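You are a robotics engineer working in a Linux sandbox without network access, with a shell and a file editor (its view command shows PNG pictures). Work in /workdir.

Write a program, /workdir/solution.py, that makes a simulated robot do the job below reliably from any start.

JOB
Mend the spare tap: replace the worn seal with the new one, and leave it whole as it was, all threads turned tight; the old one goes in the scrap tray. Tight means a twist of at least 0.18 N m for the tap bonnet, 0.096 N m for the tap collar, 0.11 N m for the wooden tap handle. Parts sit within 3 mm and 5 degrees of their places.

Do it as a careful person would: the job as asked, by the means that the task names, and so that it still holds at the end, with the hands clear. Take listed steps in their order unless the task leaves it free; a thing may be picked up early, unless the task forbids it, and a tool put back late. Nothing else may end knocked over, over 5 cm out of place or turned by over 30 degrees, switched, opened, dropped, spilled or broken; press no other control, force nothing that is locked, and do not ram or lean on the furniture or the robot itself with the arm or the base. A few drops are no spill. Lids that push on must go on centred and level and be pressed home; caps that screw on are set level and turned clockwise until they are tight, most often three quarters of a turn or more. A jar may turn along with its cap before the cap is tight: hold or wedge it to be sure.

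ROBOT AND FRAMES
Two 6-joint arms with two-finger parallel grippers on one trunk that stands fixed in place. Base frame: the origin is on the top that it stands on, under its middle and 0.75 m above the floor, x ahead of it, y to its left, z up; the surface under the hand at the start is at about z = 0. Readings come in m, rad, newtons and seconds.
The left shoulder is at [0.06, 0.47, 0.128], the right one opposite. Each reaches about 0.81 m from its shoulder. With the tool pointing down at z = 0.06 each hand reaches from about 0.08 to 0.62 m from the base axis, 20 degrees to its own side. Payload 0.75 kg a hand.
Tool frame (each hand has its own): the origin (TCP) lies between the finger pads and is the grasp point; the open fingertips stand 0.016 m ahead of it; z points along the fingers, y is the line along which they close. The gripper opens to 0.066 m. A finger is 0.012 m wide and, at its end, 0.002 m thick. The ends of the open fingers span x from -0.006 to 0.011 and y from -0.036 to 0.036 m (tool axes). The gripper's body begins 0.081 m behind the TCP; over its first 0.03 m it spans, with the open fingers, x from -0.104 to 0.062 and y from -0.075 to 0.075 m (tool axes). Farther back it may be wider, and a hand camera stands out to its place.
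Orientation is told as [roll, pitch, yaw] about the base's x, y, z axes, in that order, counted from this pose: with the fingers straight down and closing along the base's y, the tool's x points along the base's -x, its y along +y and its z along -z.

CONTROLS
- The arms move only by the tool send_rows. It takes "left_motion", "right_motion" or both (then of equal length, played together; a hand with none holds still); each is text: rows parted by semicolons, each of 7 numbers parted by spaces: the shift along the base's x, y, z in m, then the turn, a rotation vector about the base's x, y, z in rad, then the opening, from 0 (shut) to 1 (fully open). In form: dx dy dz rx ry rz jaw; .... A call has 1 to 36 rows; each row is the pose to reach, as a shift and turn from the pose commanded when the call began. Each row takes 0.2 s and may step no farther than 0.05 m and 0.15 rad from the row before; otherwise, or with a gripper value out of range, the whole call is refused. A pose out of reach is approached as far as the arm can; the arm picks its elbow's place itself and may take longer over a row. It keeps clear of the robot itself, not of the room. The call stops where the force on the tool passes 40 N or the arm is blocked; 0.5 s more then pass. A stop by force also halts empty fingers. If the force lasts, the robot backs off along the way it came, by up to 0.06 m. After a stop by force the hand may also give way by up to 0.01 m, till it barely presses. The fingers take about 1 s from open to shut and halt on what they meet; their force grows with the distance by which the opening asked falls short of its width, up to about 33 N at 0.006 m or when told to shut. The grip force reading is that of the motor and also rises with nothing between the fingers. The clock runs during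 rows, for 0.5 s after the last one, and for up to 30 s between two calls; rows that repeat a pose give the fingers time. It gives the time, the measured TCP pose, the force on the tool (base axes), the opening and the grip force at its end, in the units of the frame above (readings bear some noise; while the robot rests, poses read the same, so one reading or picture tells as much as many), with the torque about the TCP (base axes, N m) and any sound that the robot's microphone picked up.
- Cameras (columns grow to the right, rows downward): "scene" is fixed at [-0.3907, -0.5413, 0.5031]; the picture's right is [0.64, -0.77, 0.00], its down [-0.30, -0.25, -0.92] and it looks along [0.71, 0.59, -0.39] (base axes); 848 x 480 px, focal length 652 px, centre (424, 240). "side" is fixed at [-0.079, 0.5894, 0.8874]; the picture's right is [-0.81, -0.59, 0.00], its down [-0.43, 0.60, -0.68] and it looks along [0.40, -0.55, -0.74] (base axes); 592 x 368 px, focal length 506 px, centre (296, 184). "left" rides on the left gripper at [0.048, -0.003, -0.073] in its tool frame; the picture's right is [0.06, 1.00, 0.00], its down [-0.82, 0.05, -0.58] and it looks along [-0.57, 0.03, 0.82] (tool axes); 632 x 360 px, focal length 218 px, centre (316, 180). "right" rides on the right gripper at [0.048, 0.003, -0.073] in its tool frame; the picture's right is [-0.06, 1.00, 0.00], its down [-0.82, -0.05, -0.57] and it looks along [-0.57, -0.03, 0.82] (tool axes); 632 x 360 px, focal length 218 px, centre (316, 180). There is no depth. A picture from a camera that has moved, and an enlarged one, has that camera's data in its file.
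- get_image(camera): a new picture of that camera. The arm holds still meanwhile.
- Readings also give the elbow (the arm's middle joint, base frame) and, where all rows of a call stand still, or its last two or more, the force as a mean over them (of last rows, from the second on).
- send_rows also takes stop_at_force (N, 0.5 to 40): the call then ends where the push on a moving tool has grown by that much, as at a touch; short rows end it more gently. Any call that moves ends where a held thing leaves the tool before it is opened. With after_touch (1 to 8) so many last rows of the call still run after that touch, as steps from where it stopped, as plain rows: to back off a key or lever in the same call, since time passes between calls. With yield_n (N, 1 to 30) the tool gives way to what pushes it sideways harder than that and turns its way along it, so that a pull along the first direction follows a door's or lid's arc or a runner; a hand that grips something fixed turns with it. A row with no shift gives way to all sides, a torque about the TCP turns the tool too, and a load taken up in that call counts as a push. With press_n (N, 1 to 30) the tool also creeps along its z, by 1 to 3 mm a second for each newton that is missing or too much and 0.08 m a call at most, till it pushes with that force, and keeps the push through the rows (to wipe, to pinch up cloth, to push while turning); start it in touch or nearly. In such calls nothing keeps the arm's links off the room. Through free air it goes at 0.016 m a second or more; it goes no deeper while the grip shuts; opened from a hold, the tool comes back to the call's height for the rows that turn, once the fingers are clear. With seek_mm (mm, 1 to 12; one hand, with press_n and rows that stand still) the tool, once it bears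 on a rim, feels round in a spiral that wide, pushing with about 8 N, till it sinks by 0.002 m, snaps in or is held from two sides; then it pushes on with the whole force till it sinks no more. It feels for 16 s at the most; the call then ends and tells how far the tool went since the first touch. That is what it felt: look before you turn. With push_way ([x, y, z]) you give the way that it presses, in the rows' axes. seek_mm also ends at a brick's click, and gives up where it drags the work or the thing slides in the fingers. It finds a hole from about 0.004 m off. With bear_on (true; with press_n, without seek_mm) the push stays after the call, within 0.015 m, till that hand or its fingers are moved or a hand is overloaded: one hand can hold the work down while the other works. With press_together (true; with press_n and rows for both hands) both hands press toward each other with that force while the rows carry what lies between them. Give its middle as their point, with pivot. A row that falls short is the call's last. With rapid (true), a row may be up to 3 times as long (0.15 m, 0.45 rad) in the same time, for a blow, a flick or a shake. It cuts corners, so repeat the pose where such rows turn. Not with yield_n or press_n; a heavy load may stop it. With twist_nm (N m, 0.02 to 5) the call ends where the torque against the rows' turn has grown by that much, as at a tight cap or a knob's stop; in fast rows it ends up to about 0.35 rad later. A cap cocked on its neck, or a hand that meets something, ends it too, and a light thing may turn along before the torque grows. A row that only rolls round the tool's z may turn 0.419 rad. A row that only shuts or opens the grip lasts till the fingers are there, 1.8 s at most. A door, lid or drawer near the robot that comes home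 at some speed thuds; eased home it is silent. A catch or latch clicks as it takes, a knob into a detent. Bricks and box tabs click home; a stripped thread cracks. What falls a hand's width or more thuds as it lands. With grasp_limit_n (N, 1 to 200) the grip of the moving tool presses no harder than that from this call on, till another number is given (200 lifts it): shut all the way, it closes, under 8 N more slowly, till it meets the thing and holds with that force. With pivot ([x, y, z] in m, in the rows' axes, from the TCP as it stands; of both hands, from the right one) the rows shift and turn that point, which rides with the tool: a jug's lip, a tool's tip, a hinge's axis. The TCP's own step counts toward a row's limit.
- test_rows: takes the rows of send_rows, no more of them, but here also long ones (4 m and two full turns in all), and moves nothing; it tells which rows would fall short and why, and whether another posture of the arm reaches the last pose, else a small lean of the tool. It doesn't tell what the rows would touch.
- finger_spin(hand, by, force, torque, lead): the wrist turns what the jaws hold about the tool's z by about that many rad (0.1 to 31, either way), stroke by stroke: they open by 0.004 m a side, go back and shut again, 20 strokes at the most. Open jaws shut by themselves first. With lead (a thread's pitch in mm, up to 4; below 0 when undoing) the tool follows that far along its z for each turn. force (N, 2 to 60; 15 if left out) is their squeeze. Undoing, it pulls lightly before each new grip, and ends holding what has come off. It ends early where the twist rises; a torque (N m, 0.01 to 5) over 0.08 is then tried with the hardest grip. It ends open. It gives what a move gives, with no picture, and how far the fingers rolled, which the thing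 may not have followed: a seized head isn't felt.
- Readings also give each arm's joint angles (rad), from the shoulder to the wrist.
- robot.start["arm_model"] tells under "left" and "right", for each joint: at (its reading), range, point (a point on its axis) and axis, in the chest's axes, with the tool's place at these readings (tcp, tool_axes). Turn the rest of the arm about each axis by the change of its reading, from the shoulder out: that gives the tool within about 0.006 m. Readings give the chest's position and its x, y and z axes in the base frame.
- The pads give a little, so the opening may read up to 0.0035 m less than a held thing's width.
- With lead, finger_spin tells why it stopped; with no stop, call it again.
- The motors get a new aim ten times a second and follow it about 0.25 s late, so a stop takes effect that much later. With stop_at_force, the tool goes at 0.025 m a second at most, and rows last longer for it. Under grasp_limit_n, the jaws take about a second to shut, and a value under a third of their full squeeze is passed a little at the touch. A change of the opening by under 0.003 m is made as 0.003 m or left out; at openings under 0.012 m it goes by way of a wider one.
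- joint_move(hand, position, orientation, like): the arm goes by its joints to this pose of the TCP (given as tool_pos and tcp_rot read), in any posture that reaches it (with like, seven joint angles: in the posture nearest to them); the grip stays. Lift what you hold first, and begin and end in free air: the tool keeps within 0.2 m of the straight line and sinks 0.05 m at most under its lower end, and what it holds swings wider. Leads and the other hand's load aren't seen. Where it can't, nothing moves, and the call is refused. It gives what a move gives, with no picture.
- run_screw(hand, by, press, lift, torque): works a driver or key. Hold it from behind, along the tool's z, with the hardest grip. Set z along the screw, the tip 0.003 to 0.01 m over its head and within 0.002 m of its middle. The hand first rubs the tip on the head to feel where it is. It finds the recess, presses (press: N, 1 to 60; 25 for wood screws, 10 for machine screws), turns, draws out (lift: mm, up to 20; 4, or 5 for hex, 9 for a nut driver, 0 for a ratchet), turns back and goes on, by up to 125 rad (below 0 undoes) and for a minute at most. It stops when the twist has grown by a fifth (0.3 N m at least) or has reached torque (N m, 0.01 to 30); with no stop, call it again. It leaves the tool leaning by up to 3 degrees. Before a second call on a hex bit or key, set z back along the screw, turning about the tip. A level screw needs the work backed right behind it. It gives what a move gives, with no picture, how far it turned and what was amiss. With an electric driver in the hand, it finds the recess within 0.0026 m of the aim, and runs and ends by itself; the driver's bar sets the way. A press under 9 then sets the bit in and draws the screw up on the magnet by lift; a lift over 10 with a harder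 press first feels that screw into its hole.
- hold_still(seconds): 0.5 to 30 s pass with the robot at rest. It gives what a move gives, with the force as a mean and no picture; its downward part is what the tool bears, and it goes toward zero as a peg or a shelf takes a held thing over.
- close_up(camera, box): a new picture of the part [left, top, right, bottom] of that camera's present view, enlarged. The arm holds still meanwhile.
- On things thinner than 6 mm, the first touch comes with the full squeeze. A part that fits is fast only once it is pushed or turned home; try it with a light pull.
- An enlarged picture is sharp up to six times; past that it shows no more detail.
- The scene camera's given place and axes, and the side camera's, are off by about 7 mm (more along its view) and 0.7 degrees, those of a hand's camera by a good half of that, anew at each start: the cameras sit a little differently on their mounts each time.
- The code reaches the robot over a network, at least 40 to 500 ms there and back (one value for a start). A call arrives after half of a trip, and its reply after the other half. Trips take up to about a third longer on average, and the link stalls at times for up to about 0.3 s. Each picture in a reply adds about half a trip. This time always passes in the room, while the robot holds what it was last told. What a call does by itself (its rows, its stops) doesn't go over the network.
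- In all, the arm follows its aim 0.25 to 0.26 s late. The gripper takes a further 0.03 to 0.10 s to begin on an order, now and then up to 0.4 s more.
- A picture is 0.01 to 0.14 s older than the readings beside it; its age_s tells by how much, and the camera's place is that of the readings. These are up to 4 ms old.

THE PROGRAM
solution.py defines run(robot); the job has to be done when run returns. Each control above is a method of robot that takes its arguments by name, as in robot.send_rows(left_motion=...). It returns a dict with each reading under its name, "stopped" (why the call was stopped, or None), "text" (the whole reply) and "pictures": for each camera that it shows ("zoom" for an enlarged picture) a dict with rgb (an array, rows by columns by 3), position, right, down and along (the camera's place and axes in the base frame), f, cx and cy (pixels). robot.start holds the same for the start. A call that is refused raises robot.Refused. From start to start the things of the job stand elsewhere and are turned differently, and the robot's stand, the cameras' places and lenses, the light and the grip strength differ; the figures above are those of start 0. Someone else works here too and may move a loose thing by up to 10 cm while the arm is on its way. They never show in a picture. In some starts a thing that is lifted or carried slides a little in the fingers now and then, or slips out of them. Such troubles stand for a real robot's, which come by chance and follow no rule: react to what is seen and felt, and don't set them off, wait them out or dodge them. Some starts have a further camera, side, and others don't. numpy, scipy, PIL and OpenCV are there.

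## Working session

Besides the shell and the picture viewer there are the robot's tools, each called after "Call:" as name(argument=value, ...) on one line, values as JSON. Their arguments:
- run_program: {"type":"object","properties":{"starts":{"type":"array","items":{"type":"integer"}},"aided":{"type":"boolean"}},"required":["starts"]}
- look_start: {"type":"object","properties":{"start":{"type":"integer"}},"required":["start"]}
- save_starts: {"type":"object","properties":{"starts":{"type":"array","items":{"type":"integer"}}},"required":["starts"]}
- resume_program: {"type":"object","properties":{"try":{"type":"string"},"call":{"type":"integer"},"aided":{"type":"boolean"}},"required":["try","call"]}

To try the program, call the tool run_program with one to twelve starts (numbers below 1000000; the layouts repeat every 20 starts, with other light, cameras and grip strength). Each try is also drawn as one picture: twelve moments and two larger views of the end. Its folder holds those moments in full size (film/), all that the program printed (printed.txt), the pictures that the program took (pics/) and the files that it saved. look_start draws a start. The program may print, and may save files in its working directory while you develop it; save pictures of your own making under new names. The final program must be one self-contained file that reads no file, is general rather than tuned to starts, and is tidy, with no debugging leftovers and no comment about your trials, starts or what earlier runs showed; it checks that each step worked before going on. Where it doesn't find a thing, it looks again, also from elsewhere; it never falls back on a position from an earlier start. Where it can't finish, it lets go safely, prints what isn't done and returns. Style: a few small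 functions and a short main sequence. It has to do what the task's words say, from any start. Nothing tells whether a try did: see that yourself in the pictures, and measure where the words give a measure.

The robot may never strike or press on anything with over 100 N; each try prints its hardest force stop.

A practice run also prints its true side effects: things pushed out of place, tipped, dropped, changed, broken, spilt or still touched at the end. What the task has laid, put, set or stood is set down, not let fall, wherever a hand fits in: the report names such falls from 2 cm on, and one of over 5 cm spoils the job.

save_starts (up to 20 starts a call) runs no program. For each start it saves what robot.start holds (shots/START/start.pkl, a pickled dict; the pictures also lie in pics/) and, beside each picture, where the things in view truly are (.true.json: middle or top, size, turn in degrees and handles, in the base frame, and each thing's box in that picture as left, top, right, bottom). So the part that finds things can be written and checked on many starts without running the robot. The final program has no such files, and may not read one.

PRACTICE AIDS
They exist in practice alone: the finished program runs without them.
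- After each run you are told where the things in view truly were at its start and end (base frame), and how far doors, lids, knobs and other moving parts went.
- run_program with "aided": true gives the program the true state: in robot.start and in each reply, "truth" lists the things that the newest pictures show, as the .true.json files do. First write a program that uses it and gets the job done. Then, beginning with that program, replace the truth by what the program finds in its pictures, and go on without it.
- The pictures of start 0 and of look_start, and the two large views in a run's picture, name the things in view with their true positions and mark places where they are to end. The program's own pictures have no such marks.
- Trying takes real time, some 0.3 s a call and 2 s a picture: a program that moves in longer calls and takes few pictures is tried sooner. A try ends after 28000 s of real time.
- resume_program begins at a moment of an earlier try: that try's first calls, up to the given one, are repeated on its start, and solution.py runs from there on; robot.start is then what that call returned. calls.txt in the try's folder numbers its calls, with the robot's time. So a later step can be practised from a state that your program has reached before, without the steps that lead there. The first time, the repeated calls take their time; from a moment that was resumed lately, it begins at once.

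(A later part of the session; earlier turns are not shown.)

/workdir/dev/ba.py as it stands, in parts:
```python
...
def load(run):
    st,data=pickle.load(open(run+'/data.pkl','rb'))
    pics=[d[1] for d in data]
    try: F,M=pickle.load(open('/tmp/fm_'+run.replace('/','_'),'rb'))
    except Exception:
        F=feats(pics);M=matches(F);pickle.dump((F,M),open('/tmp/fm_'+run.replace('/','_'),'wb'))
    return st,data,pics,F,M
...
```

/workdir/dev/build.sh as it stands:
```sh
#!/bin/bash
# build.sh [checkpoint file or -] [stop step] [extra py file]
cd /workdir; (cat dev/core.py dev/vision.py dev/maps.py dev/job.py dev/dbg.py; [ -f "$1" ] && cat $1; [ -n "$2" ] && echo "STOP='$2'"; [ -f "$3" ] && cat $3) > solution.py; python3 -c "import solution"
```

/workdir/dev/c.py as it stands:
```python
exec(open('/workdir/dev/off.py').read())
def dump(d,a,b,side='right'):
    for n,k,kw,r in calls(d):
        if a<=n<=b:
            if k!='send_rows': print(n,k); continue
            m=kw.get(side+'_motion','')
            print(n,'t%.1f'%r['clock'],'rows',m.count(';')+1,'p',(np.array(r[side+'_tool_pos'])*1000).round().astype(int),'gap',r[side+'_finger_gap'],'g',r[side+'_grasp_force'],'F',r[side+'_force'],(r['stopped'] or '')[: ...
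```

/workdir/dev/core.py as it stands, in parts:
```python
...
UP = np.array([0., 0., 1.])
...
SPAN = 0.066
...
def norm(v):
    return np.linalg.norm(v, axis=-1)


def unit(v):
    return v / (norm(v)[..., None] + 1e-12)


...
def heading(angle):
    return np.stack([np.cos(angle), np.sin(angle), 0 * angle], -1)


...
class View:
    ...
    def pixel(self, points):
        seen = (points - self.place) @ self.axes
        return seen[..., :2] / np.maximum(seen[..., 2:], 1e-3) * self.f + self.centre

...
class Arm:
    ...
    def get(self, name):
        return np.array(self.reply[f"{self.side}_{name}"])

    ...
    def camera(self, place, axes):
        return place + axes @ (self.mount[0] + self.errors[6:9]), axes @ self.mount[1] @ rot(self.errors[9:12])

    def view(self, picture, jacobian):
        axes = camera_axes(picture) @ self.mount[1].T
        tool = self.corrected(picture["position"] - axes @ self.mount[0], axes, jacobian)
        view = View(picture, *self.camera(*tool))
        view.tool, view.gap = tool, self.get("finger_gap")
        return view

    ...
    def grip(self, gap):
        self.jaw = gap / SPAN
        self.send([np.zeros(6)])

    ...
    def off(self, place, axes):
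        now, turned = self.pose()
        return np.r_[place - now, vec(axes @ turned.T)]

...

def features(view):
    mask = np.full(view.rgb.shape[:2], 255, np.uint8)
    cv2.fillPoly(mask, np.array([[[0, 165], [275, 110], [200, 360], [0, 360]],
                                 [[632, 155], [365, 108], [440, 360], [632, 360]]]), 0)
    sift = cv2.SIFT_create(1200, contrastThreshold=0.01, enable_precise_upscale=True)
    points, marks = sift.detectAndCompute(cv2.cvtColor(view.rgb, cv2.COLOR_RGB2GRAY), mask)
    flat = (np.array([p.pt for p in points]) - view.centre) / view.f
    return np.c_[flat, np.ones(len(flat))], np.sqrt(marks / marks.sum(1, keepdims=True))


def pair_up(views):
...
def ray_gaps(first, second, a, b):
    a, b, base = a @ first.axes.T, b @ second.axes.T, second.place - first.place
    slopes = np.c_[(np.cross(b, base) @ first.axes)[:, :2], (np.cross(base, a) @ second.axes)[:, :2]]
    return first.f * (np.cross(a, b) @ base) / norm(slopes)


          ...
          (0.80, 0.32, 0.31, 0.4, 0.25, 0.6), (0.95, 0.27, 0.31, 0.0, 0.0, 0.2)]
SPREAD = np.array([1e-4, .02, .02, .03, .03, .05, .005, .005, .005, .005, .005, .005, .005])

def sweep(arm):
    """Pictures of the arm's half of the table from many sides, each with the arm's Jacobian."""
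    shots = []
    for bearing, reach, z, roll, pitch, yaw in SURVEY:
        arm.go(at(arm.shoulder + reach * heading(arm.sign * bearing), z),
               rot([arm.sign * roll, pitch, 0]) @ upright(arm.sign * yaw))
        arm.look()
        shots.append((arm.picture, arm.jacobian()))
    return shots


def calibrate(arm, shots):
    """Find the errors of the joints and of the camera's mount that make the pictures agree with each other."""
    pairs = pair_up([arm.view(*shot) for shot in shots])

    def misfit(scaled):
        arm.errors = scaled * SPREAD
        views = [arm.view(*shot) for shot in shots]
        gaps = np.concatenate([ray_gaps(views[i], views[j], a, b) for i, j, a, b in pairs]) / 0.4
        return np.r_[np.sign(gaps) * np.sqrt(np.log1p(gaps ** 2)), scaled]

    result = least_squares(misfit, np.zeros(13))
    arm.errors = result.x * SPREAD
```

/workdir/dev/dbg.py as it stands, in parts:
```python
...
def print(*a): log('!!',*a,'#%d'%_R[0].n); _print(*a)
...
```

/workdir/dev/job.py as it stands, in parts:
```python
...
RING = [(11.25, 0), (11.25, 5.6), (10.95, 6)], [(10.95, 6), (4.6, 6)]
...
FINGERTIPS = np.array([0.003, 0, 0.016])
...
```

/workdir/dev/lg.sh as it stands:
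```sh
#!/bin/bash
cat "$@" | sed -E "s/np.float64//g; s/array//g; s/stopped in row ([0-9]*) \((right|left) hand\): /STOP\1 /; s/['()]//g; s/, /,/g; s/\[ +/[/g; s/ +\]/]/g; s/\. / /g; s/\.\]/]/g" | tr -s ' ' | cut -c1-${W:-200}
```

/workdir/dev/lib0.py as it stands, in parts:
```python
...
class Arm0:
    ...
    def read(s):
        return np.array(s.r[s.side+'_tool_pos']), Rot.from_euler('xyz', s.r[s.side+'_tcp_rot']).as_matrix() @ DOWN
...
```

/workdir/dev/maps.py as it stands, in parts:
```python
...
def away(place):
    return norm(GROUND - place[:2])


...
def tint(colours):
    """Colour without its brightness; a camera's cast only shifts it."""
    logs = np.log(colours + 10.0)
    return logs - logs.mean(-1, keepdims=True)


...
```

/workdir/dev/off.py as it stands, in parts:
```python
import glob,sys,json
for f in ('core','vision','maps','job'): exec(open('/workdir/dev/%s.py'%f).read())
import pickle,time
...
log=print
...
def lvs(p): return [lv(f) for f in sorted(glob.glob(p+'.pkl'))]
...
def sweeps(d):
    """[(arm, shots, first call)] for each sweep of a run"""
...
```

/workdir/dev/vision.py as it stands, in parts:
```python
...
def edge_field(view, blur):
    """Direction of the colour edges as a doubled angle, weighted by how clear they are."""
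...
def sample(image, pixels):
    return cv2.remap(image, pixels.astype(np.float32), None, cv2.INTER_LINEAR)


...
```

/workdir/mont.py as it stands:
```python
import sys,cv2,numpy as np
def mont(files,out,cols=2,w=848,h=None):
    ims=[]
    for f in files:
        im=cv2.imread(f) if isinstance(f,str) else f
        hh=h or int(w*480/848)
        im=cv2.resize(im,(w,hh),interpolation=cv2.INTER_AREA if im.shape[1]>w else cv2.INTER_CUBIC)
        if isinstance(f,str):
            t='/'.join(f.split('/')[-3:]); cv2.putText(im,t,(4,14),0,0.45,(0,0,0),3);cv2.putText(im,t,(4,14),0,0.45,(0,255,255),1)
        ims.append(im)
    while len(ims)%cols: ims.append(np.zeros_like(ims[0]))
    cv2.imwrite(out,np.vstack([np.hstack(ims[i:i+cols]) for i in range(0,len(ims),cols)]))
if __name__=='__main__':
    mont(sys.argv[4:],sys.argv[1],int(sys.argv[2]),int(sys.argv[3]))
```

View /tmp/m.jpg

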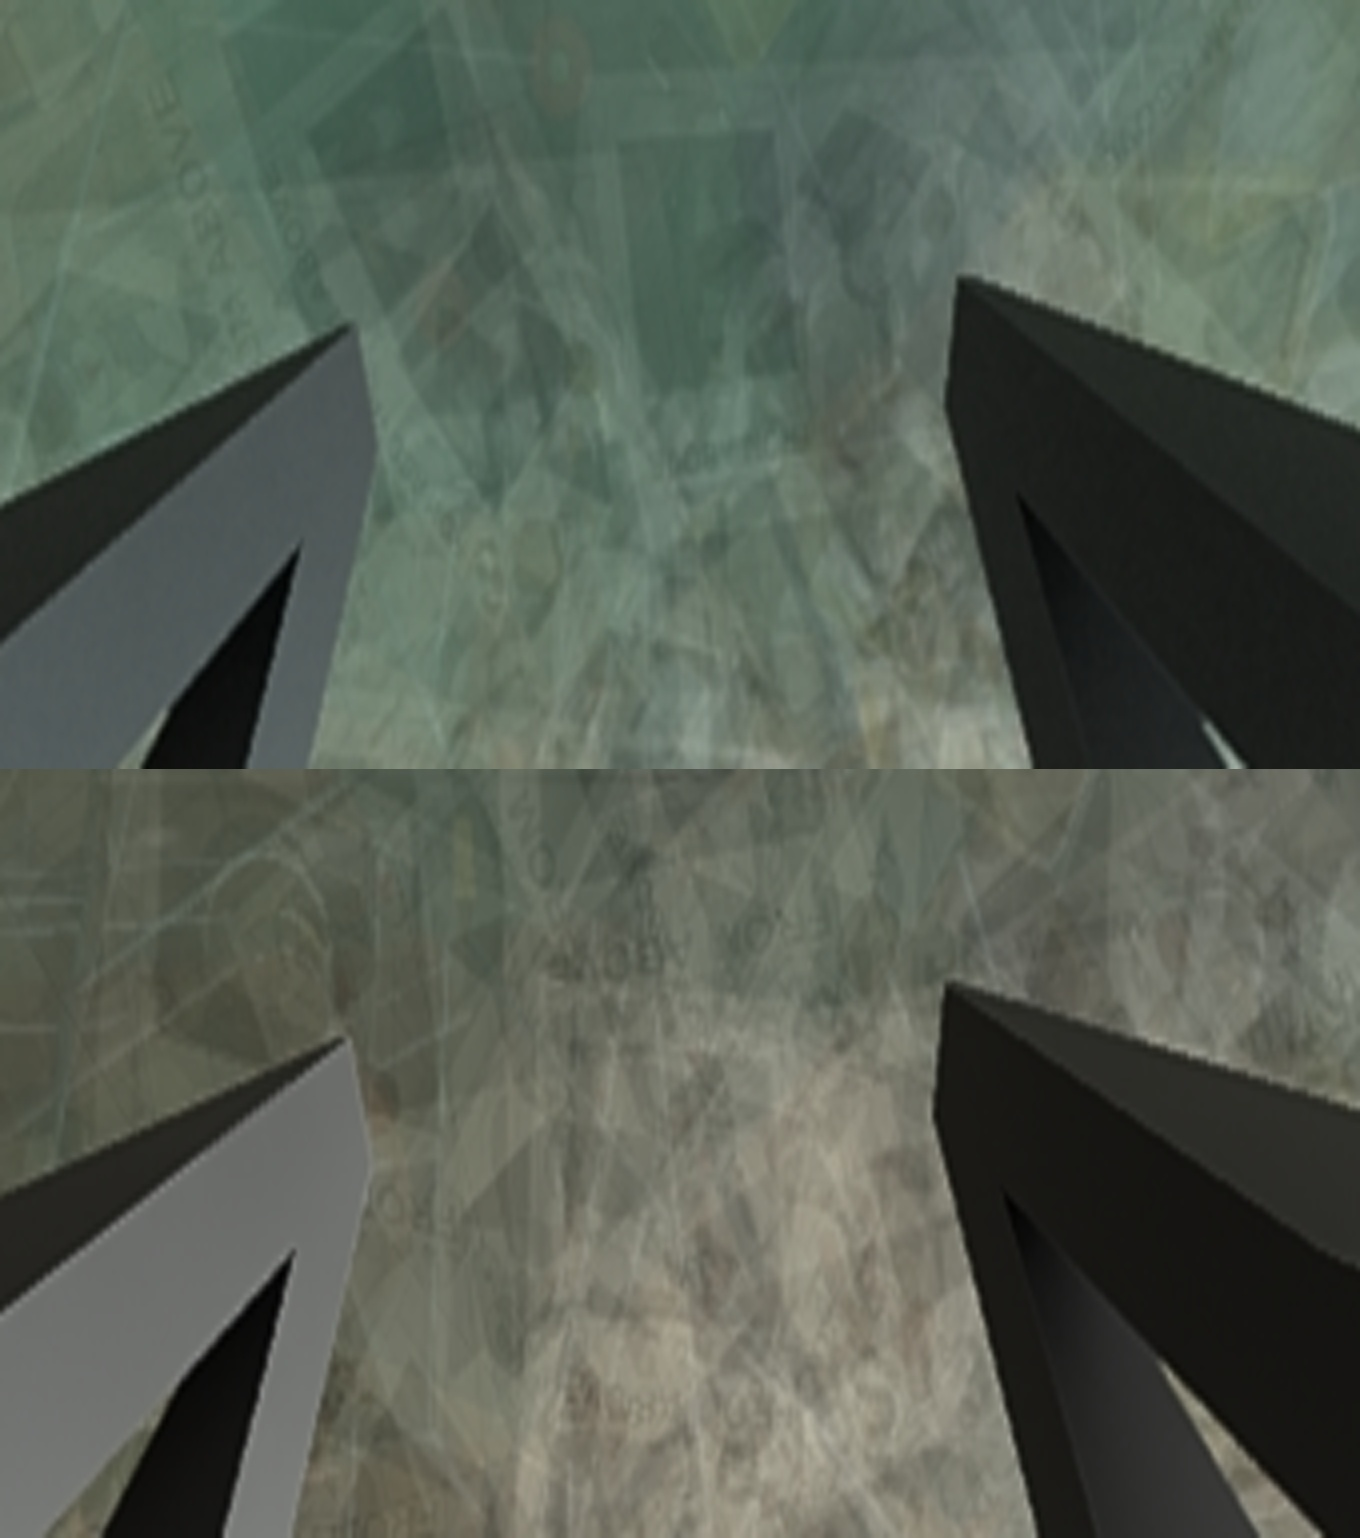

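```bash
cd /workdir; cat > /tmp/t2.py <<'E'
exec(open('/workdir/dev/off.py').read())
from scipy.optimize import minimize
D=[]
for s in range(100,112):
    for arm,shots,n,g in sweeps('runs/026_start%d'%s):
        if hasattr(arm,'done'): continue
        arm.done=1; calibrate(arm,shots)
        F=np.mean([edge_field(View(p),0.9) for p,_ in shots],0)
        v=View(shots[0][0],*arm.camera(np.zeros(3),np.eye(3))); v.rgb=None
        D.append((s,arm.side,float(g),F,v.__dict__))
pickle.dump(D,open('/tmp/fing.pkl','wb'))
E
python3 /tmp/t2.py; cat > /tmp/t3.py <<'E'
exec(open('/workdir/dev/off.py').read())
from scipy.optimize import minimize
from scipy.ndimage import map_coordinates
D=pickle.load(open('/tmp/fing.pkl','rb'))
def score(v,F,g,sg,d,geo):
    xb,a,t,c=geo; L=12
    P=np.array([[8.5+0.17*L,t+c*L,16-L],[8.5,t,16],[8.5,0,16],[xb,0,16],[xb-a*L,0,16-L]])/1000
    P=(P+[0,g/2,0])*[1,sg,1]; q=v.pixel(P)+d; tot=0
    for A,B,n in zip(q[:-1],q[1:],(16,3,20,16)):
        pts=A+(B-A)*((np.arange(n)+.5)/n)[:,None]; u,w=unit(B-A)
        f=np.stack([map_coordinates(F[...,k],pts.T[::-1],order=1) for k in(0,1)],1)
        tot+=(f@[w*w-u*u,-2*u*w]).sum()
    return tot/55
R=[]
for s,side,g,F,vd in D:
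    v=View.__new__(View); vars(v).update(vd); geo=np.array([-1.5,0.2,1.5,0.2]); ds=[]
    for sg in(-1,1):
        G=[(score(v,F,g,sg,np.array([i,j]),geo),i,j) for i in range(-7,8) for j in range(-7,8)]; ds+=max(G)[1:]
    x0=np.r_[ds,geo]
    f=lambda x:-(score(v,F,g,-1,x[:2],x[4:])+score(v,F,g,1,x[2:4],x[4:]))/2
    r=minimize(f,x0,method='Nelder-Mead',options=dict(initial_simplex=np.r_[[x0],x0+np.diag([.5,.5,.5,.5,.5,.1,.5,.1])],maxfev=1500,xatol=.01))
    print(s,side,g,r.x.round(2),'%.2f'%-r.fun,'sep %.2f'%(r.x[2]-r.x[0])); R.append(r.x)
print(np.median(R,0))
E
python3 /tmp/t3.py | dev/lg.sh
```

```text
100 right 0.0659 [0.76 1.43 -0.65 1.74 -0.24 0.16 4 0.52] 0.77 sep -1.41
101 right 0.0659 [0.51 -1.39 0.84 -0.87 -0.99 0.2 2.64 0.47] 0.81 sep 0.33
101 left 0.0419 [0.41 0 -0.31 1.12 -0.96 0.13 1.85 0.48] 0.83 sep -0.73
102 right 0.066 [-0 2.19 2.04 1.95 -0.91 0.17 4.25 0.46] 0.83 sep 2.04
102 left 0.042 [0.7 4.44 2.13 4.36 -1.08 0.11 2.02 0.43] 0.83 sep 1.43
103 right 0.066 [0.8 2.19 -0.06 2.24 -0.36 0.19 3.93 0.48] 0.78 sep -0.86
104 right 0.066 [2.38 2.24 1.4 1.03 -0.62 0.2 2.12 0.26] 0.79 sep -0.98
104 left 0.042 [-0.53 1.04 -0.74 1.32 -1.07 0.1 2.28 0.45] 0.82 sep -0.20
105 right 0.0661 [2.22 1.87 0.61 1.48 -0.89 0.16 2.6 0.42] 0.81 sep -1.61
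105 left 0.0419 [-1.16 1.78 0.02 1.85 -0.8 0.1 3.38 0.44] 0.81 sep 1.18
106 right 0.066 [2.71 3.16 1.01 -0.59 -0.02 0.23 2.46 0.22] 0.74 sep -1.70
106 left 0.042 [-1.55 3.26 -0.39 4.16 -1.08 0.09 2.95 0.41] 0.80 sep 1.16
107 right 0.0661 [2.04 2.12 -0.33 -0.06 -0.11 0.22 2.66 0.23] 0.81 sep -2.37
107 left 0.042 [-1.69 1.74 -1.36 2.14 0.11 0.09 5.58 0.41] 0.79 sep 0.34
108 right 0.066 [1.87 6.7 0.21 1.67 1.26 0.24 4.57 0.23] 0.76 sep -1.66
108 left 0.042 [0.6 -1.33 -0.07 0.19 -1.2 0.08 1.88 0.51] 0.81 sep -0.67
109 right 0.0661 [0.87 2.9 0.11 3.31 -0.78 0.2 3.97 0.37] 0.84 sep -0.76
109 left 0.042 [1.57 1.5 1.27 1.45 -0.71 0.11 3.11 0.48] 0.84 sep -0.29
110 right 0.066 [-0.32 4.23 3.96 1.17 -0.6 0.2 2.2 0.24] 0.72 sep 4.27
111 right 0.0659 [1.42 2.97 0.79 0.38 -0.16 0.21 2.4 0.25] 0.79 sep -0.63
111 left 0.0419 [-1.52 0.92 -1.15 1.94 -0.96 0.08 2.28 0.44] 0.76 sep 0.37
[0.7028 2.1175 0.1092 1.4763 -0.7848 0.1588 2.6388 0.4276]
```

```bash
cd /workdir; cat > /tmp/t4.py <<'E'
exec(open('/workdir/dev/off.py').read())
D=pickle.load(open('/tmp/fing.pkl','rb'))
ims=[]
for s,side,g,F,vd in D:
    if side!='right' or s not in (101,104,107,111): continue
    v=View.__new__(View); vars(v).update(vd)
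    for sg in(-1,1):
        c=v.pixel(np.array([.0085,sg*g/2,.016])).round().astype(int)
        x0,y0=c[0]-(50 if sg<0 else 14),c[1]-10
        im=cv2.resize((norm(F)[y0:y0+64,x0:x0+64]*255).clip(0,255).astype(np.uint8),None,fx=6,fy=6,interpolation=cv2.INTER_CUBIC); im=np.dstack([im]*3)
        xb,a,t,c_=-1.2,0.2,1.2,0.25; L=12
        P=np.array([[8.5+0.17*L,t+c_*L,16-L],[8.5,t,16],[8.5,0,16],[xb,0,16],[xb-a*L,0,16-L]])/1000
        q=(v.pixel((P+[0,g/2,0])*[1,sg,1])-[x0,y0]+.5)*6-.5
        cv2.polylines(im,[q.round().astype(np.int32)],False,(0,0,255),1); ims.append(im)
mont(ims,'/tmp/m.jpg',4,384)
E
python3 /tmp/t4.py
```

```text
(no output)
```

View /tmp/m.jpg

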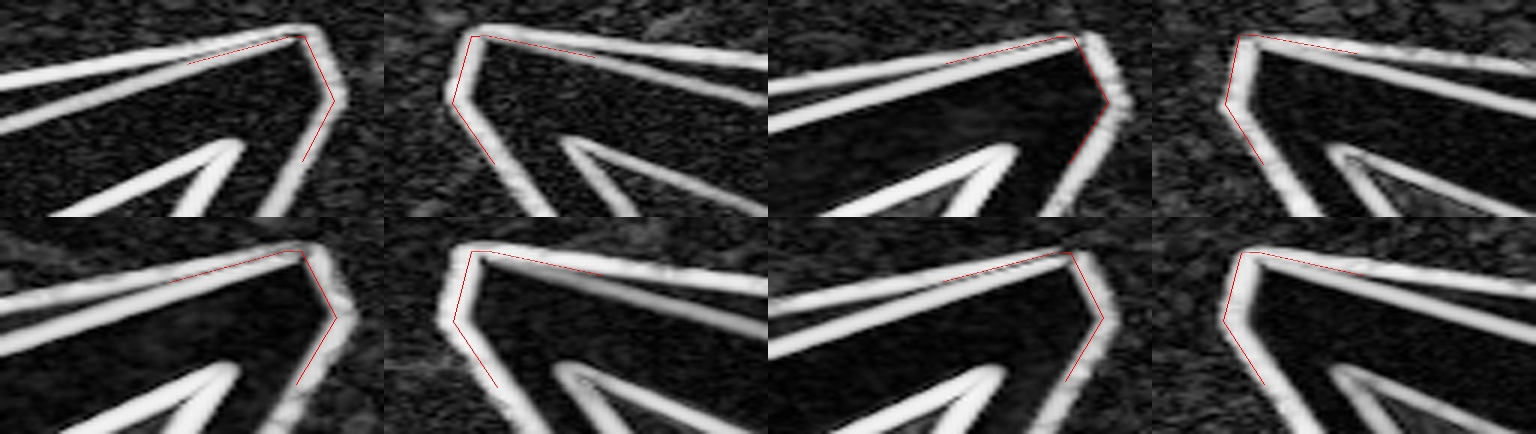

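```bash
cd /workdir; cat > /tmp/t3.py <<'E'
exec(open('/workdir/dev/off.py').read())
from scipy.optimize import minimize
from scipy.ndimage import map_coordinates
D=pickle.load(open('/tmp/fing.pkl','rb'))
def lines(geo):
    xa,xb,a,xh,zh,h1,h2,a2=geo; L=16
    return [[(xa+a2*L,16-L),(xa,16),(xb,16),(xb-a*L,16-L)],[(xh+h1*10,zh-10),(xh,zh),(xh-h2*10,zh-10)]]
def score(v,F,g,sg,d,geo):
    tot=0;N=0
    for ln in lines(geo):
        P=np.array([[x/1000,sg*g/2,z/1000] for x,z in ln]); q=v.pixel(P)+d
        for A,B in zip(q[:-1],q[1:]):
            pts=A+(B-A)*np.linspace(.15,.9,12)[:,None]; u,w=unit(B-A)
            f=np.stack([map_coordinates(F[...,k],pts.T[::-1],order=1) for k in(0,1)],1)
            tot+=(f@[w*w-u*u,-2*u*w]).sum(); N+=12
    return tot/N
V=[]
for s,side,g,F,vd in D:
    v=View.__new__(View); vars(v).update(vd); V.append((s,side,g,cv2.GaussianBlur(F,(0,0),0.8),v))
def nm(f,x0,st,n=400): return minimize(f,x0,method='Nelder-Mead',options=dict(initial_simplex=np.r_[[x0],x0+np.diag(st)],maxfev=n,xatol=.003,fatol=1e-5))
geo=np.array([8.5,-1.3,.2,3.5,-4,.15,.15,.2]); S=np.zeros((len(V),2,2))
# coarse apex
best=max((np.mean([score(v,F,g,sg,np.zeros(2),np.r_[geo[:3],xh,zh,geo[5:]]) for s,side,g,F,v in V[:8] for sg in(-1,1)]),xh,zh) for xh in np.arange(0,7,.7) for zh in np.arange(-12,6,1.)); print(best); geo[3:5]=best[1:]
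for it in range(4):
    for k,(s,side,g,F,v) in enumerate(V):
        for j,sg in enumerate((-1,1)):
            if it<2: S[k,j]=max((score(v,F,g,sg,np.array([i,m]),geo),i,m) for i in range(-5,6) for m in range(-5,6))[1:]
            S[k,j]=nm(lambda d:-score(v,F,g,sg,d,geo),S[k,j],[.5,.5],60).x
    S-=[0,np.median(S[...,1])]
    r=nm(lambda x:-np.mean([score(v,F,g,sg,S[k,j],x) for k,(s,side,g,F,v) in enumerate(V) for j,sg in enumerate((-1,1))]),geo,[.3,.3,.05,.3,.6,.05,.05,.05],450); geo=r.x; print(geo.round(2),-r.fun)
for k,(s,side,g,F,v) in enumerate(V): print(s,side,g,S[k].ravel().round(1),'sep %.1f'%(S[k,1,0]-S[k,0,0]),'%.2f %.2f'%tuple(score(v,F,g,sg,S[k,j],geo) for j,sg in enumerate((-1,1))))
E
python3 /tmp/t3.py | dev/lg.sh
```

```text
0.5309439727433132,3.5,-8.0
[8.37 -1.8 0.15 3.85 -7.65 -0.15 0.15 0.35] 0.7212646313207894
[8.28 -1.77 0.16 3.83 -7.83 -0.16 0.15 0.36] 0.7327431953465197
[8.27 -1.77 0.16 3.83 -7.83 -0.15 0.15 0.36] 0.7328595935787033
[8.27 -1.77 0.16 3.83 -7.83 -0.15 0.15 0.36] 0.732863071051231
100 right 0.0659 [0.2 -0.9 -0.3 -0.4] sep -0.5 0.76 0.73
101 right 0.0659 [0.4 -2.4 0.8 -2] sep 0.4 0.78 0.73
101 left 0.0419 [-1.1 -2.3 -0 -0.1] sep 1.1 0.64 0.76
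102 right 0.066 [-0.3 0.5 1.9 0.9] sep 2.2 0.83 0.73
102 left 0.042 [-0.7 2.9 3 3.1] sep 3.7 0.74 0.79
103 right 0.066 [0.4 0.9 0.1 0.1] sep -0.3 0.73 0.72
104 right 0.066 [2.6 1.1 2 1.3] sep -0.6 0.77 0.74
104 left 0.042 [-2.4 -1.4 -0 0] sep 2.4 0.61 0.75
105 right 0.0661 [2.1 0.4 0.7 -0.2] sep -1.4 0.75 0.75
105 left 0.0419 [-2.7 -0 1 0.5] sep 3.7 0.68 0.72
106 right 0.066 [2 1.4 1.6 -1] sep -0.4 0.76 0.75
106 left 0.042 [-3.2 0.5 0.3 2.4] sep 3.5 0.58 0.77
107 right 0.0661 [1.6 -0.3 -0 -0.8] sep -1.7 0.77 0.82
107 left 0.042 [-3.2 -3.1 0 -1.2] sep 3.2 0.63 0.74
108 right 0.066 [0.6 2.2 1 -0.4] sep 0.4 0.74 0.74
108 left 0.042 [-1.2 -3.6 0.7 -1.3] sep 1.9 0.58 0.81
109 right 0.0661 [1.1 2.5 0.2 2.1] sep -0.9 0.78 0.78
109 left 0.042 [0.6 -0.9 2.2 -0.6] sep 1.6 0.74 0.78
110 right 0.066 [-0.8 2.4 4.9 0.4] sep 5.7 0.73 0.69
111 right 0.0659 [0.8 1 1.6 -0.3] sep 0.8 0.78 0.76
111 left 0.0419 [-2.8 -1.6 -0 0.8] sep 2.8 0.59 0.75
```

```bash
cd /workdir; sed -i 's/geo=np.array(\[8.5,-1.3,.2,3.5,-4,.15,.15,.2\])/V=[x for x in V if x[2]>.06]; geo=np.array([8.3,-1.7,.16,3.8,-7.8,.36,.16,.36])/' /tmp/t3.py; python3 /tmp/t3.py | dev/lg.sh
```

```text
0.6028763438426391,4.199999999999999,-7.0
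[8.2 -1.67 0.18 4.6 -7.77 0.31 0.33 0.34] 0.7340265869860051
[8.15 -1.73 0.18 4.58 -7.8 0.31 0.34 0.33] 0.7353421438722597
[8.15 -1.74 0.18 4.6 -7.8 0.31 0.34 0.33] 0.7355363707364139
[8.15 -1.73 0.18 4.6 -7.8 0.31 0.34 0.33] 0.7355496600766006
100 right 0.0659 [0 -1.6 -0.2 -1.5] sep -0.3 0.74 0.70
101 right 0.0659 [0.2 -2.9 0.8 -3] sep 0.6 0.77 0.71
102 right 0.066 [-0.5 0.1 2.1 0.2] sep 2.6 0.81 0.73
103 right 0.066 [0 0.8 0.3 -0.9] sep 0.3 0.73 0.69
104 right 0.066 [2.1 0.8 2 0] sep -0.1 0.78 0.71
105 right 0.0661 [1.8 0.1 0.9 -1.2] sep -0.9 0.74 0.72
106 right 0.066 [1.8 0.7 1.7 -2.1] sep -0.1 0.74 0.72
107 right 0.0661 [1.4 -0.9 0.3 -1.9] sep -1.1 0.77 0.79
108 right 0.066 [0.3 2.3 1.3 -1.1] sep 1.0 0.72 0.69
109 right 0.0661 [0.8 2.2 0.4 1.5] sep -0.4 0.77 0.76
110 right 0.066 [-1 2.5 4.9 -0] sep 5.9 0.71 0.65
111 right 0.0659 [0.6 0.8 1.7 -1.3] sep 1.2 0.77 0.73
```

```bash
cd /workdir; cat >> /tmp/t3.py <<'E'
ims=[]
for k in (1,4):
    s,side,g,F,v=V[k]; F=[d[3] for d in D if d[0]==s and d[1]==side][0]
    im=np.dstack([cv2.resize((norm(F)[100:190,170:470]*255).clip(0,255).astype(np.uint8),None,fx=4,fy=4,interpolation=cv2.INTER_CUBIC)]*3)
    for j,sg in enumerate((-1,1)):
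        for ln in lines(geo):
            q=(v.pixel(np.array([[x/1000,sg*g/2,z/1000] for x,z in ln]))+S[k,j]-[170,100]+.5)*4-.5
            cv2.polylines(im,[q.round().astype(np.int32)],False,(0,0,255),1)
    ims.append(im)
cv2.imwrite('/tmp/m.jpg',np.vstack(ims))
E
python3 /tmp/t3.py >/dev/null
```

```text
(no output)
```

View /tmp/m.jpg

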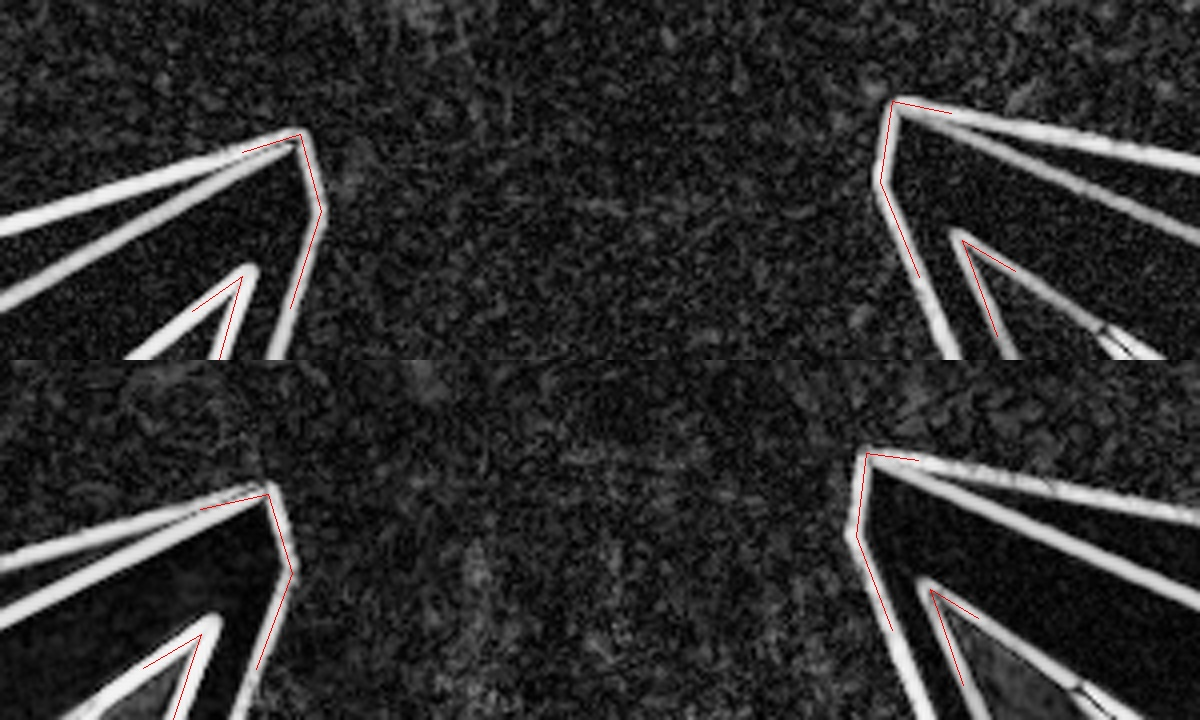

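```bash
cd /workdir; python3 - <<'E'
s=open('/tmp/t3.py').read()
a=s.index('def lines'); b=s.index('def score')
s=s[:a]+'''def lines(geo):
    xa,xb,a,a2=geo[:4]
    return [[(xa+a2*40,16-40),(xa+a2*16,0)],[(xa,16),(xb,16),(xb-a*25,16-25)]]
'''+s[b:]
s=s.replace("geo=np.array([8.3,-1.7,.16,3.8,-7.8,.36,.16,.36])","geo=np.array([8.3,-1.7,.17,.17])").replace("[.3,.3,.05,.3,.6,.05,.05,.05]","[.3,.3,.03,.03]")
s='\n'.join(l for l in s.split('\n') if not l.startswith('best=max'))
open('/tmp/t3.py','w').write(s)
E
python3 /tmp/t3.py | dev/lg.sh
```

```text
[8.24 -1.29 0.18 0.26] 0.6717853587218897
[8.17 -1.3 0.18 0.25] 0.7448534819080467
[8.11 -1.3 0.18 0.25] 0.7452388781294642
[8.1 -1.32 0.18 0.25] 0.745269676603861
100 right 0.0659 [0.4 -1.1 -0.7 -1.4] sep -1.1 0.73 0.69
101 right 0.0659 [0.4 -2.2 0.8 -2.3] sep 0.3 0.74 0.73
102 right 0.066 [-0.3 0.9 2.1 0.7] sep 2.3 0.76 0.73
103 right 0.066 [0.3 0.9 0.1 -0.2] sep -0.2 0.71 0.73
104 right 0.066 [2.3 1 1.8 0.9] sep -0.5 0.78 0.79
105 right 0.0661 [1.9 1.2 0.6 -0.8] sep -1.4 0.73 0.76
106 right 0.066 [2.2 0.1 1.3 -2.1] sep -0.9 0.75 0.76
107 right 0.0661 [1.6 -0.9 -0.1 -1.5] sep -1.7 0.77 0.78
108 right 0.066 [0.8 1.9 0.6 -1] sep -0.2 0.72 0.75
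109 right 0.0661 [0.8 3.5 0.3 2.7] sep -0.5 0.73 0.76
110 right 0.066 [-0.5 2 4.3 -0.1] sep 4.8 0.70 0.70
111 right 0.0659 [0.9 0.5 1.3 -0.8] sep 0.4 0.77 0.81
```

View /tmp/m.jpg

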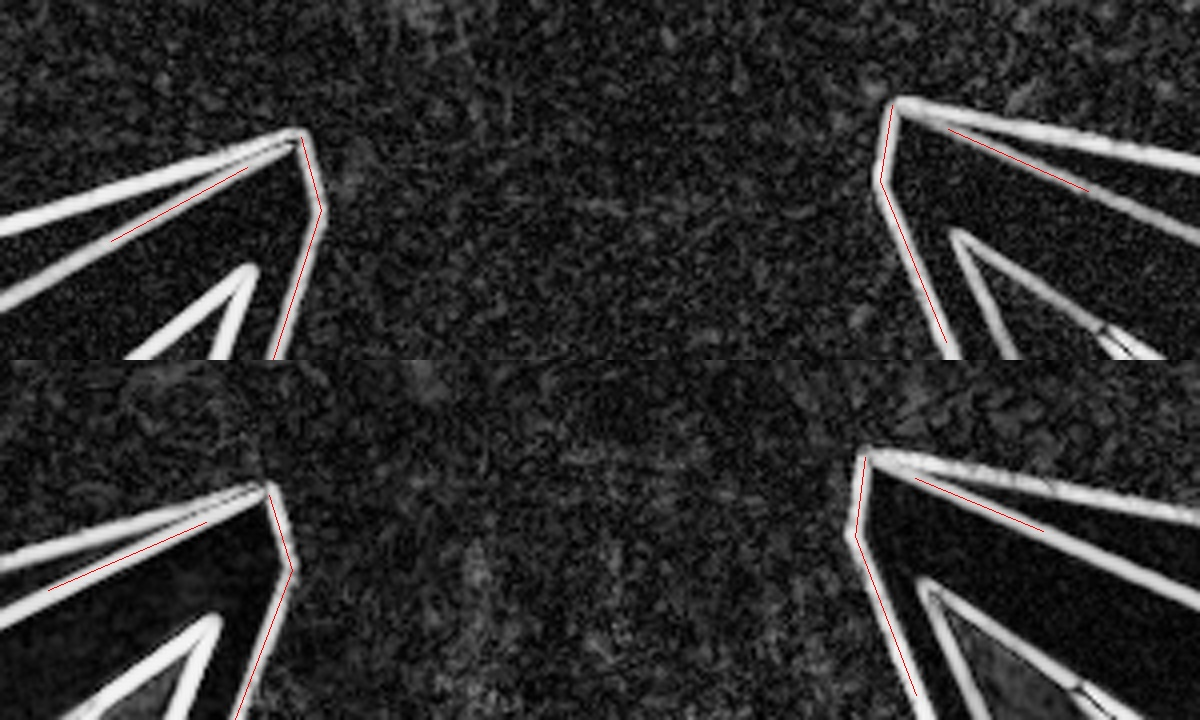

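```bash
cd /workdir; python3 - <<'E'
p='dev/core.py'; s=open(p).read()
a=s.index('def features(view)')
open('dev/calib.py','w').write('\n\n'+s[a:]); open(p,'w').write(s[:a].rstrip()+'\n')
p='dev/calib.py'; s=open(p).read()
s=s.replace('''    shots = []
    for bearing''','''    shots = []
    arm.grip(SPAN)
    for bearing''')
s=s[:s.index('def calibrate')]+'''def fingertips_seen(view, field):
    """The middles of the open fingers' ends in the tool's frame, and the pixels where a map of edges shows them."""
    shifts = np.stack(np.meshgrid(*[np.arange(-12, 12, 0.2)] * 2), -1).reshape(-1, 1, 2)
    tips, pixels = FINGERTIPS + [[0, -SPAN / 2, 0], [0, SPAN / 2, 0]], []
    for tip in tips:
        score = 0
        for first, last in view.pixel(np.insert(FINGER_EDGES, 1, tip[1], axis=2)):
            u, v = unit(last - first)
            score = score + sample(field, np.linspace(first, last, 14)[1:-1] + shifts).sum(1) @ [v * v - u * u, -2 * u * v]
        pixels.append(view.pixel(tip) + shifts[score.argmax(), 0])
    return tips, np.array(pixels)


def calibrate(arm, shots):
    """Find the errors of the joints and of the camera's mount that make the pictures agree with each other and with the fingers."""
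    pairs = pair_up([arm.view(*shot) for shot in shots])
    field = np.mean([edge_field(View(picture), 1.1) for picture, _ in shots], 0)

    def own_view():
        return View(shots[0][0], *arm.camera(np.zeros(3), np.eye(3)))

    def misfit(scaled, weight):
        arm.errors = scaled * SPREAD
        views = [arm.view(*shot) for shot in shots]
        gaps = np.concatenate([ray_gaps(views[i], views[j], a, b) for i, j, a, b in pairs]) / 0.4
        return np.r_[np.sign(gaps) * np.sqrt(np.log1p(gaps ** 2)), scaled, weight * (own_view().pixel(tips) - pixels).ravel()]

    for weight in (0, 30, 30):
        tips, pixels = fingertips_seen(own_view(), field)
        arm.errors = least_squares(misfit, arm.errors / SPREAD, args=[weight]).x * SPREAD
'''
s=s.replace("SPREAD = np.array","FINGER_EDGES = np.array([[[18.1, -24], [12.1, 0]], [[8.1, 16], [-1.3, 16]], [[-1.3, 16], [-5.8, -9]]]) / 1000\nSPREAD = np.array")
open(p,'w').write(s)
for p in('dev/off.py','dev/build.sh'):
    s=open(p).read().replace("'core','vision','maps'","'core','vision','calib','maps'").replace("dev/vision.py dev/maps.py","dev/vision.py dev/calib.py dev/maps.py"); open(p,'w').write(s)
E
cat > /tmp/t5.py <<'E'
exec(open('/workdir/dev/off.py').read())
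_ls=least_squares
def least_squares(*a,**k):
    r=_ls(*a,**k); L.append((2*r.cost/len(r.fun),r.x*SPREAD,len(r.fun))); return r
for s in range(100,112):
    arm,shots,n,g=sweeps('runs/026_start%d'%s)[0]; L=[]; t=time.time(); calibrate(arm,shots)
    print(s,L[0][2],'cost',[round(l[0],3) for l in L],'d mount',((L[2][1]-L[0][1])[6:9]*1000).round(1),np.degrees((L[2][1]-L[0][1])[9:12]).round(2),'last',((L[2][1]-L[1][1])[6:9]*1000).round(1),'sig',(L[2][1]/SPREAD).round(1),'%.1fs'%(time.time()-t))
E
python3 /tmp/t5.py | dev/lg.sh
```

```text
100 4071 cost [0.54,0.543,0.543] d mount [-0.1 0.5 -1] [0.01 -0.25 0.32] last [0.1 0.2 0.1] sig [0 -0.1 0.5 0.5 -0.3 -1.3 1.1 0.1 -2.2 0.7 -0.6 2.7 0.3] 4.0s
101 3721 cost [0.553,0.576,0.564] d mount [-0.7 -0.5 -0.4] [0.06 0.1 -0.08] last [0.5 -0.2 0.1] sig [0 0.2 0 0.4 -0.6 -0.3 -0.3 -0.5 -0.7 -0.5 0.8 -0.4 0.1] 3.5s
102 3793 cost [0.628,0.636,0.635] d mount [-0.4 -0.4 1.7] [0.03 0.06 -0.04] last [0.2 -0 -0] sig [0 -0.1 0 0.7 0.7 0.6 -0.8 -1.1 0.4 -0.1 0.9 1.4 -0.1] 4.6s
103 3863 cost [0.552,0.552,0.552] d mount [0 0.2 -0.1] [-0.01 -0.19 0.27] last [0.1 -0.1 0] sig [0 -0.3 0.2 -0.1 -0.3 -0.5 -0.3 0.1 0.7 -0.5 -1.3 -0.1 -0] 3.5s
104 2477 cost [0.485,0.517,0.513] d mount [0.4 -1.3 -0.2] [-0.07 0.3 -0.16] last [-0.2 -0.2 -0] sig [-0 -0.3 0.1 1.9 -0.9 0.6 -0.5 0.2 -0.5 -0.9 0.4 0.1 -0.1] 3.4s
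105 2110 cost [0.48,0.497,0.493] d mount [0.4 -0.1 -0.7] [-0.05 -0.25 0.47] last [-0 -0.2 -0.2] sig [-0 -0.2 -0.2 -0.8 -1.1 -0.2 0.9 -0.3 -0 -0.7 -0.2 1.4 -0.3] 3.1s
106 4721 cost [0.475,0.496,0.493] d mount [0.1 -0.6 -0.7] [-0.04 -0.2 0.49] last [-0 -0.2 0.1] sig [-0 -0.2 -0.3 0.9 -1.1 -1.4 0.7 -0.5 -1.4 0.6 -1.3 1 0.4] 4.4s
107 4477 cost [0.492,0.5,0.499] d mount [0 -0.4 -1] [-0.02 0.01 0.09] last [0.1 -0.1 0] sig [-0 0.3 -0.3 1.1 -0.5 -0.1 -0.2 0 0.4 -0 -0.3 0.4 0.1] 3.9s
108 5425 cost [0.458,0.464,0.463] d mount [-0.1 0.7 0.5] [-0 -0.61 0.9] last [-0.2 -0.2 0.4] sig [0 -0 -0.6 0 0.5 -1.7 0.7 0.6 -1.5 -0.9 -0.8 2 0] 4.5s
109 3575 cost [0.467,0.489,0.474] d mount [0.7 -0 0.2] [-0.08 -0.08 0.17] last [-0.6 0.1 -0.3] sig [0 0.4 -0.5 -0.2 -1.1 -0.3 -0.6 0.3 -0.8 -0.9 -0.8 0.7 -0.3] 3.7s
110 2857 cost [0.685,0.71,0.703] d mount [-1 -1 3.5] [0.08 -0.02 0.15] last [0.4 -0.6 0.2] sig [0 -0 0.2 -1.9 -1.8 -0.9 -0.1 0.1 -0.1 1.2 -0.6 -1.6 -0.2] 4.4s
111 4631 cost [0.523,0.531,0.529] d mount [-0 -0.5 0.1] [-0.01 -0.02 0.15] last [0.2 -0.3 0.1] sig [0 0.1 -0 -1.4 0.2 -0.7 -0.1 0 0.1 -1 0 -0.4 -0.2] 4.0s
```

```bash
cd /workdir; sed -i 's/for weight in (0, 30, 30):/for weight in (0, 30, 30, 30):/' dev/calib.py; cat > /tmp/t6.py <<'E'
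exec(open('/workdir/dev/off.py').read())
for s in range(100,112):
    d='runs/026_start%d'%s; T={}
    for f in glob.glob(d+'/map*.png'):
        g=cv2.imread(f)[...,::-1]; side='left' if 'left' in f else 'right'; sh=np.array([.06,.47 if side=='left' else -.47])
        T[side]=np.median(g[g.any(2)&(away(sh+[.28,0])<.15)],0)
    out={}
    for v in lvs(d+'/v*'):
        k=v.name.split('_',2)[2][:-4]
        if v.shape!=RING or v.score<.36: continue
        face=v.fit+.006*UP+.008*heading(np.linspace(0,2*np.pi,24)); c=np.median(sample(v.rgb,v.pixel(face)[None])[0],0)
        t=T.get('left' if 'scrap' in k else 'right')
        k='worn' if 'scrap' in k else k.split('_')[1]
        out.setdefault(k,[]).append([(tint(c)-tint(t))@[1,-1,0],np.log(c[1]/t[1]),c[0]/c[1]])
    print(s,T['right'],*['%s red %.2f..%.2f lum %.2f..%.2f'%(k,*np.percentile(np.array(x)[:,0],[0,100]),*np.percentile(np.array(x)[:,1],[0,100])) for k,x in out.items()],sep=' | ')
E
python3 /tmp/t6.py | dev/lg.sh
```

```text
100 | [65 89 75]
101 | [101 128 109] | washer red 0.24..0.26 lum 0.37..0.63 | worn red 0.18..0.25 lum -1.54..-0.63 | seal red 0.70..1.30 lum -1.05..0.18
102 | [133 177 154] | washer red 0.23..0.27 lum 0.22..0.37 | worn red 0.17..0.28 lum -0.81..0.02 | seal red 0.42..0.50 lum 0.08..0.20
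103 | [63 89 77]
104 | [65 84 70] | washer red 0.21..0.23 lum 0.54..1.07 | worn red 0.26..0.30 lum -1.58..-0.71 | seal red 1.10..1.27 lum -0.35..-0.06
105 | [83 113 95] | washer red 0.24..0.26 lum 0.42..0.71 | worn red 0.18..0.26 lum -1.27..-0.54 | seal red 0.93..1.32 lum -0.86..-0.07
106 | [86 123 113] | washer red 0.24..0.29 lum 0.34..0.67 | worn red 0.20..0.27 lum -1.69..-0.84 | seal red 1.00..1.25 lum -0.82..-0.16
107 | [68 99 89] | washer red 0.24..0.33 lum 0.49..0.95 | worn red 0.18..0.20 lum -0.88..-0.55 | seal red 1.00..1.24 lum -0.28..0.11
108 | [73 100 88] | washer red 0.22..0.28 lum 0.54..0.93 | worn red 0.20..0.24 lum -1.83..-0.87 | seal red 1.12..1.29 lum -0.71..-0.25
109 | [149 186 162] | washer red 0.23..0.31 lum -1.15..0.29
110 | [80 113 96] | washer red 0.26..0.29 lum 0.55..0.75
111 | [70 97 83] | washer red 0.23..0.27 lum 0.47..0.91 | worn red 0.19..0.22 lum -1.14..-0.65 | seal red 1.14..1.25 lum -0.51..-0.16
```

```bash
cd /workdir; for s in 100 101 102 103 104 105 106 107 108 109 110 111; do echo -n "$s: "; grep 'fit.*in_hand' runs/026_start$s/log.txt | sed -E 's/.* s ([0-9.]+) tool (.*)/\2/' | dev/lg.sh | tr '\n' ' '; echo; done; grep -h -B3 -A1 'left the tool' runs/026_start103/log.txt | W=170 dev/lg.sh | head; for s in 101 102 104 105 106 107 108 111; do awk '/^== scrap/,/^== mount_seal/' runs/026_start$s/log.txt | grep -E 'fit' | sed -E 's/.*fit v[0-9]+ ([a-z_]{4})[a-z_]* .* s ([0-9.]+) .*/\1 \2/' | tr '\n' ' '; echo; done
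```

```text
100: [2.9 0.3 36.8] [-1 -0.1] 
101: [2.6 0.2 40.2] [-0.6 -1.3] [2.7 -0.5 17.6]  [2.8 -0.4 26.1]  [3.6 -0.5 18.6]  [3.7 0.6 18.1]  [3.9 -0.5 18.3]  [2.8 -0.5 21]  [1.8 -0.5 21.5]  [2.9 -0.4 19.1]  [3.6 -0.3 41.1] [-0.5 0.1] 
102: [3.7 0.6 39.2] [-0.1 -0.7] [3.6 0.1 16.5]  [3.6 0.1 19.1]  [2.9 0 18.3]  [2.7 1.2 21]  
103: 
104: [1.3 0.2 36.5] [-0.7 0.3] [2.7 0.2 17.4]  [3.7 0.1 18.6]  [2.5 0.3 20.4]  [2.7 0.1 21.4]  [2.4 0.3 17.5]  [3.7 0.3 18.7]  [3.5 0.4 20.4]  [3 0.4 17.2]  [3.8 -0.4 39.5] [0.4 -0.8] 
105: [1.9 0.3 41] [0 -0.5] [2.1 0.1 18.1]  [3.4 -0.1 17.9]  [3.9 -0 19.2]  [3.8 0.1 19.2]  [2.9 0 18.7]  [4.2 0 19.9]  [1.6 -0 19.3]  [3.3 0 18.2]  [1.8 0 40.3] [-0.1 -0.2] 
106: [-0.9 1 40.6] [-0.5 -0.6] [3.6 0.1 17.9]  [2.8 0.2 17.9]  [2.2 0.1 19.8]  [2.3 0.1 19.8]  [2.5 0.2 18.6]  [2.8 0.1 17.8]  [3.3 0.1 18.9]  [2.7 0.2 17.1]  [2.6 -0.7 39.9] [0.4 -0.6] 
107: [1.5 -0.1 38.4] [-0.9 -0.3] [2 -0.1 18.3]  [3.5 -0.2 17.6]  [1.7 -0.1 18]  [3.4 -0.4 16.8]  [2.5 -0.1 18.7]  [4.2 -0.2 17.7]  [2.8 -0.1 20]  [3.1 -0.1 17.8]  [4 -0.8 40.6] [-0.6 -1.3] 
108: [3.5 -0.4 38.9] [0.6 -0.7] [2.7 -0.6 18.2]  [2.7 -0.5 18.5]  [2.8 -0.5 19.5]  [1.4 0.4 18.4]  [2.3 -0.5 18.1]  [3.4 -0.6 18.1]  [3.1 -0.6 20.6]  [3.2 -0.5 16.9]  [2.2 -0.1 40.2] [-1.2 0.2] 
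109: [3.8 -0.6 40.9] [1.4 0.3] [2.4 -0.3 17.8]  [2.4 -0.4 24.4]  [2.1 -0.4 17.2]  
110: [0.4 -1.1 42.4] [-0.6 0.6] [2.3 0.5 17.3]  [2.3 0.5 19.2]  
111: [1.8 1.5 39.6] [-0.7 -2] [2.7 0 16.6]  [2.4 0.2 20.1]  [2 0.2 18.2]  [4.2 -0.4 19.4]  [3.1 0.1 18.5]  [2.3 -0 18.8]  [2.9 0.1 20.2]  [2.8 0.1 20]  [4.5 -0.1 40.3] [-0.3 -0] 
 roll<travel<set_down #126 p [182.9 -82.7 205.6] t [-0.4 -0.3] gap 20.5 F [-0.9 -2.9 -2] T -0.03 q6 -0.01 
 travel<set_down<park #127 p [137.6 -227.4 206.9] t [0.2 0.4] gap 20.5 F [1.6 2.3 0.5] T 0.02 q6 0.02 
 travel<set_down<park #128 p [304.1 -474.5 204.9] t [-0.2 0.2] gap 20.5 F [-2.1 -1.3 -2] T 0.01 q6 0.00 
 travel<set_down<park #129 p [446.6 -473.5 204.5] t [-0 0.2] gap 0.0 F [0.6 -0.8 0.8] T 0.04 q6 0.01 STOP6 the held thing left the tool; the comma heard: thud
!! handle: the held thing left the tool #129
 grip<let_go<let_go #130 p [446.5 -473.5 204.4] t [-0 0.2] gap 64.1 F [1.2 -0.7 -0.3] T 0.0 q6 0.01 
find 0.39 find 0.43 find 0.48 appr 0.42 appr 0.47 appr 0.46 cent 0.49 cent 0.48 in_h 0.70 set_ 0.67 
find 0.33 find 0.37 find 0.37 appr 0.42 appr 0.49 appr 0.44 cent 0.50 in_h 0.73 set_ 0.70 
find 0.34 find 0.36 find 0.38 appr 0.43 appr 0.48 appr 0.47 cent 0.45 in_h 0.76 set_ 0.67 
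find 0.34 find 0.39 find 0.41 appr 0.44 appr 0.42 appr 0.38 cent 0.51 in_h 0.74 set_ 0.64 
find 0.37 find 0.41 find 0.47 appr 0.46 appr 0.48 appr 0.46 cent 0.43 in_h 0.76 set_ 0.70 
find 0.32 find 0.31 find 0.37 appr 0.44 appr 0.41 appr 0.38 cent 0.37 in_h 0.70 set_ 0.66 
find 0.33 find 0.38 find 0.45 appr 0.41 appr 0.46 appr 0.45 cent 0.40 in_h 0.74 set_ 0.67 
find 0.36 find 0.38 find 0.38 appr 0.44 appr 0.52 appr 0.50 cent 0.38 in_h 0.69 set_ 0.67 
```

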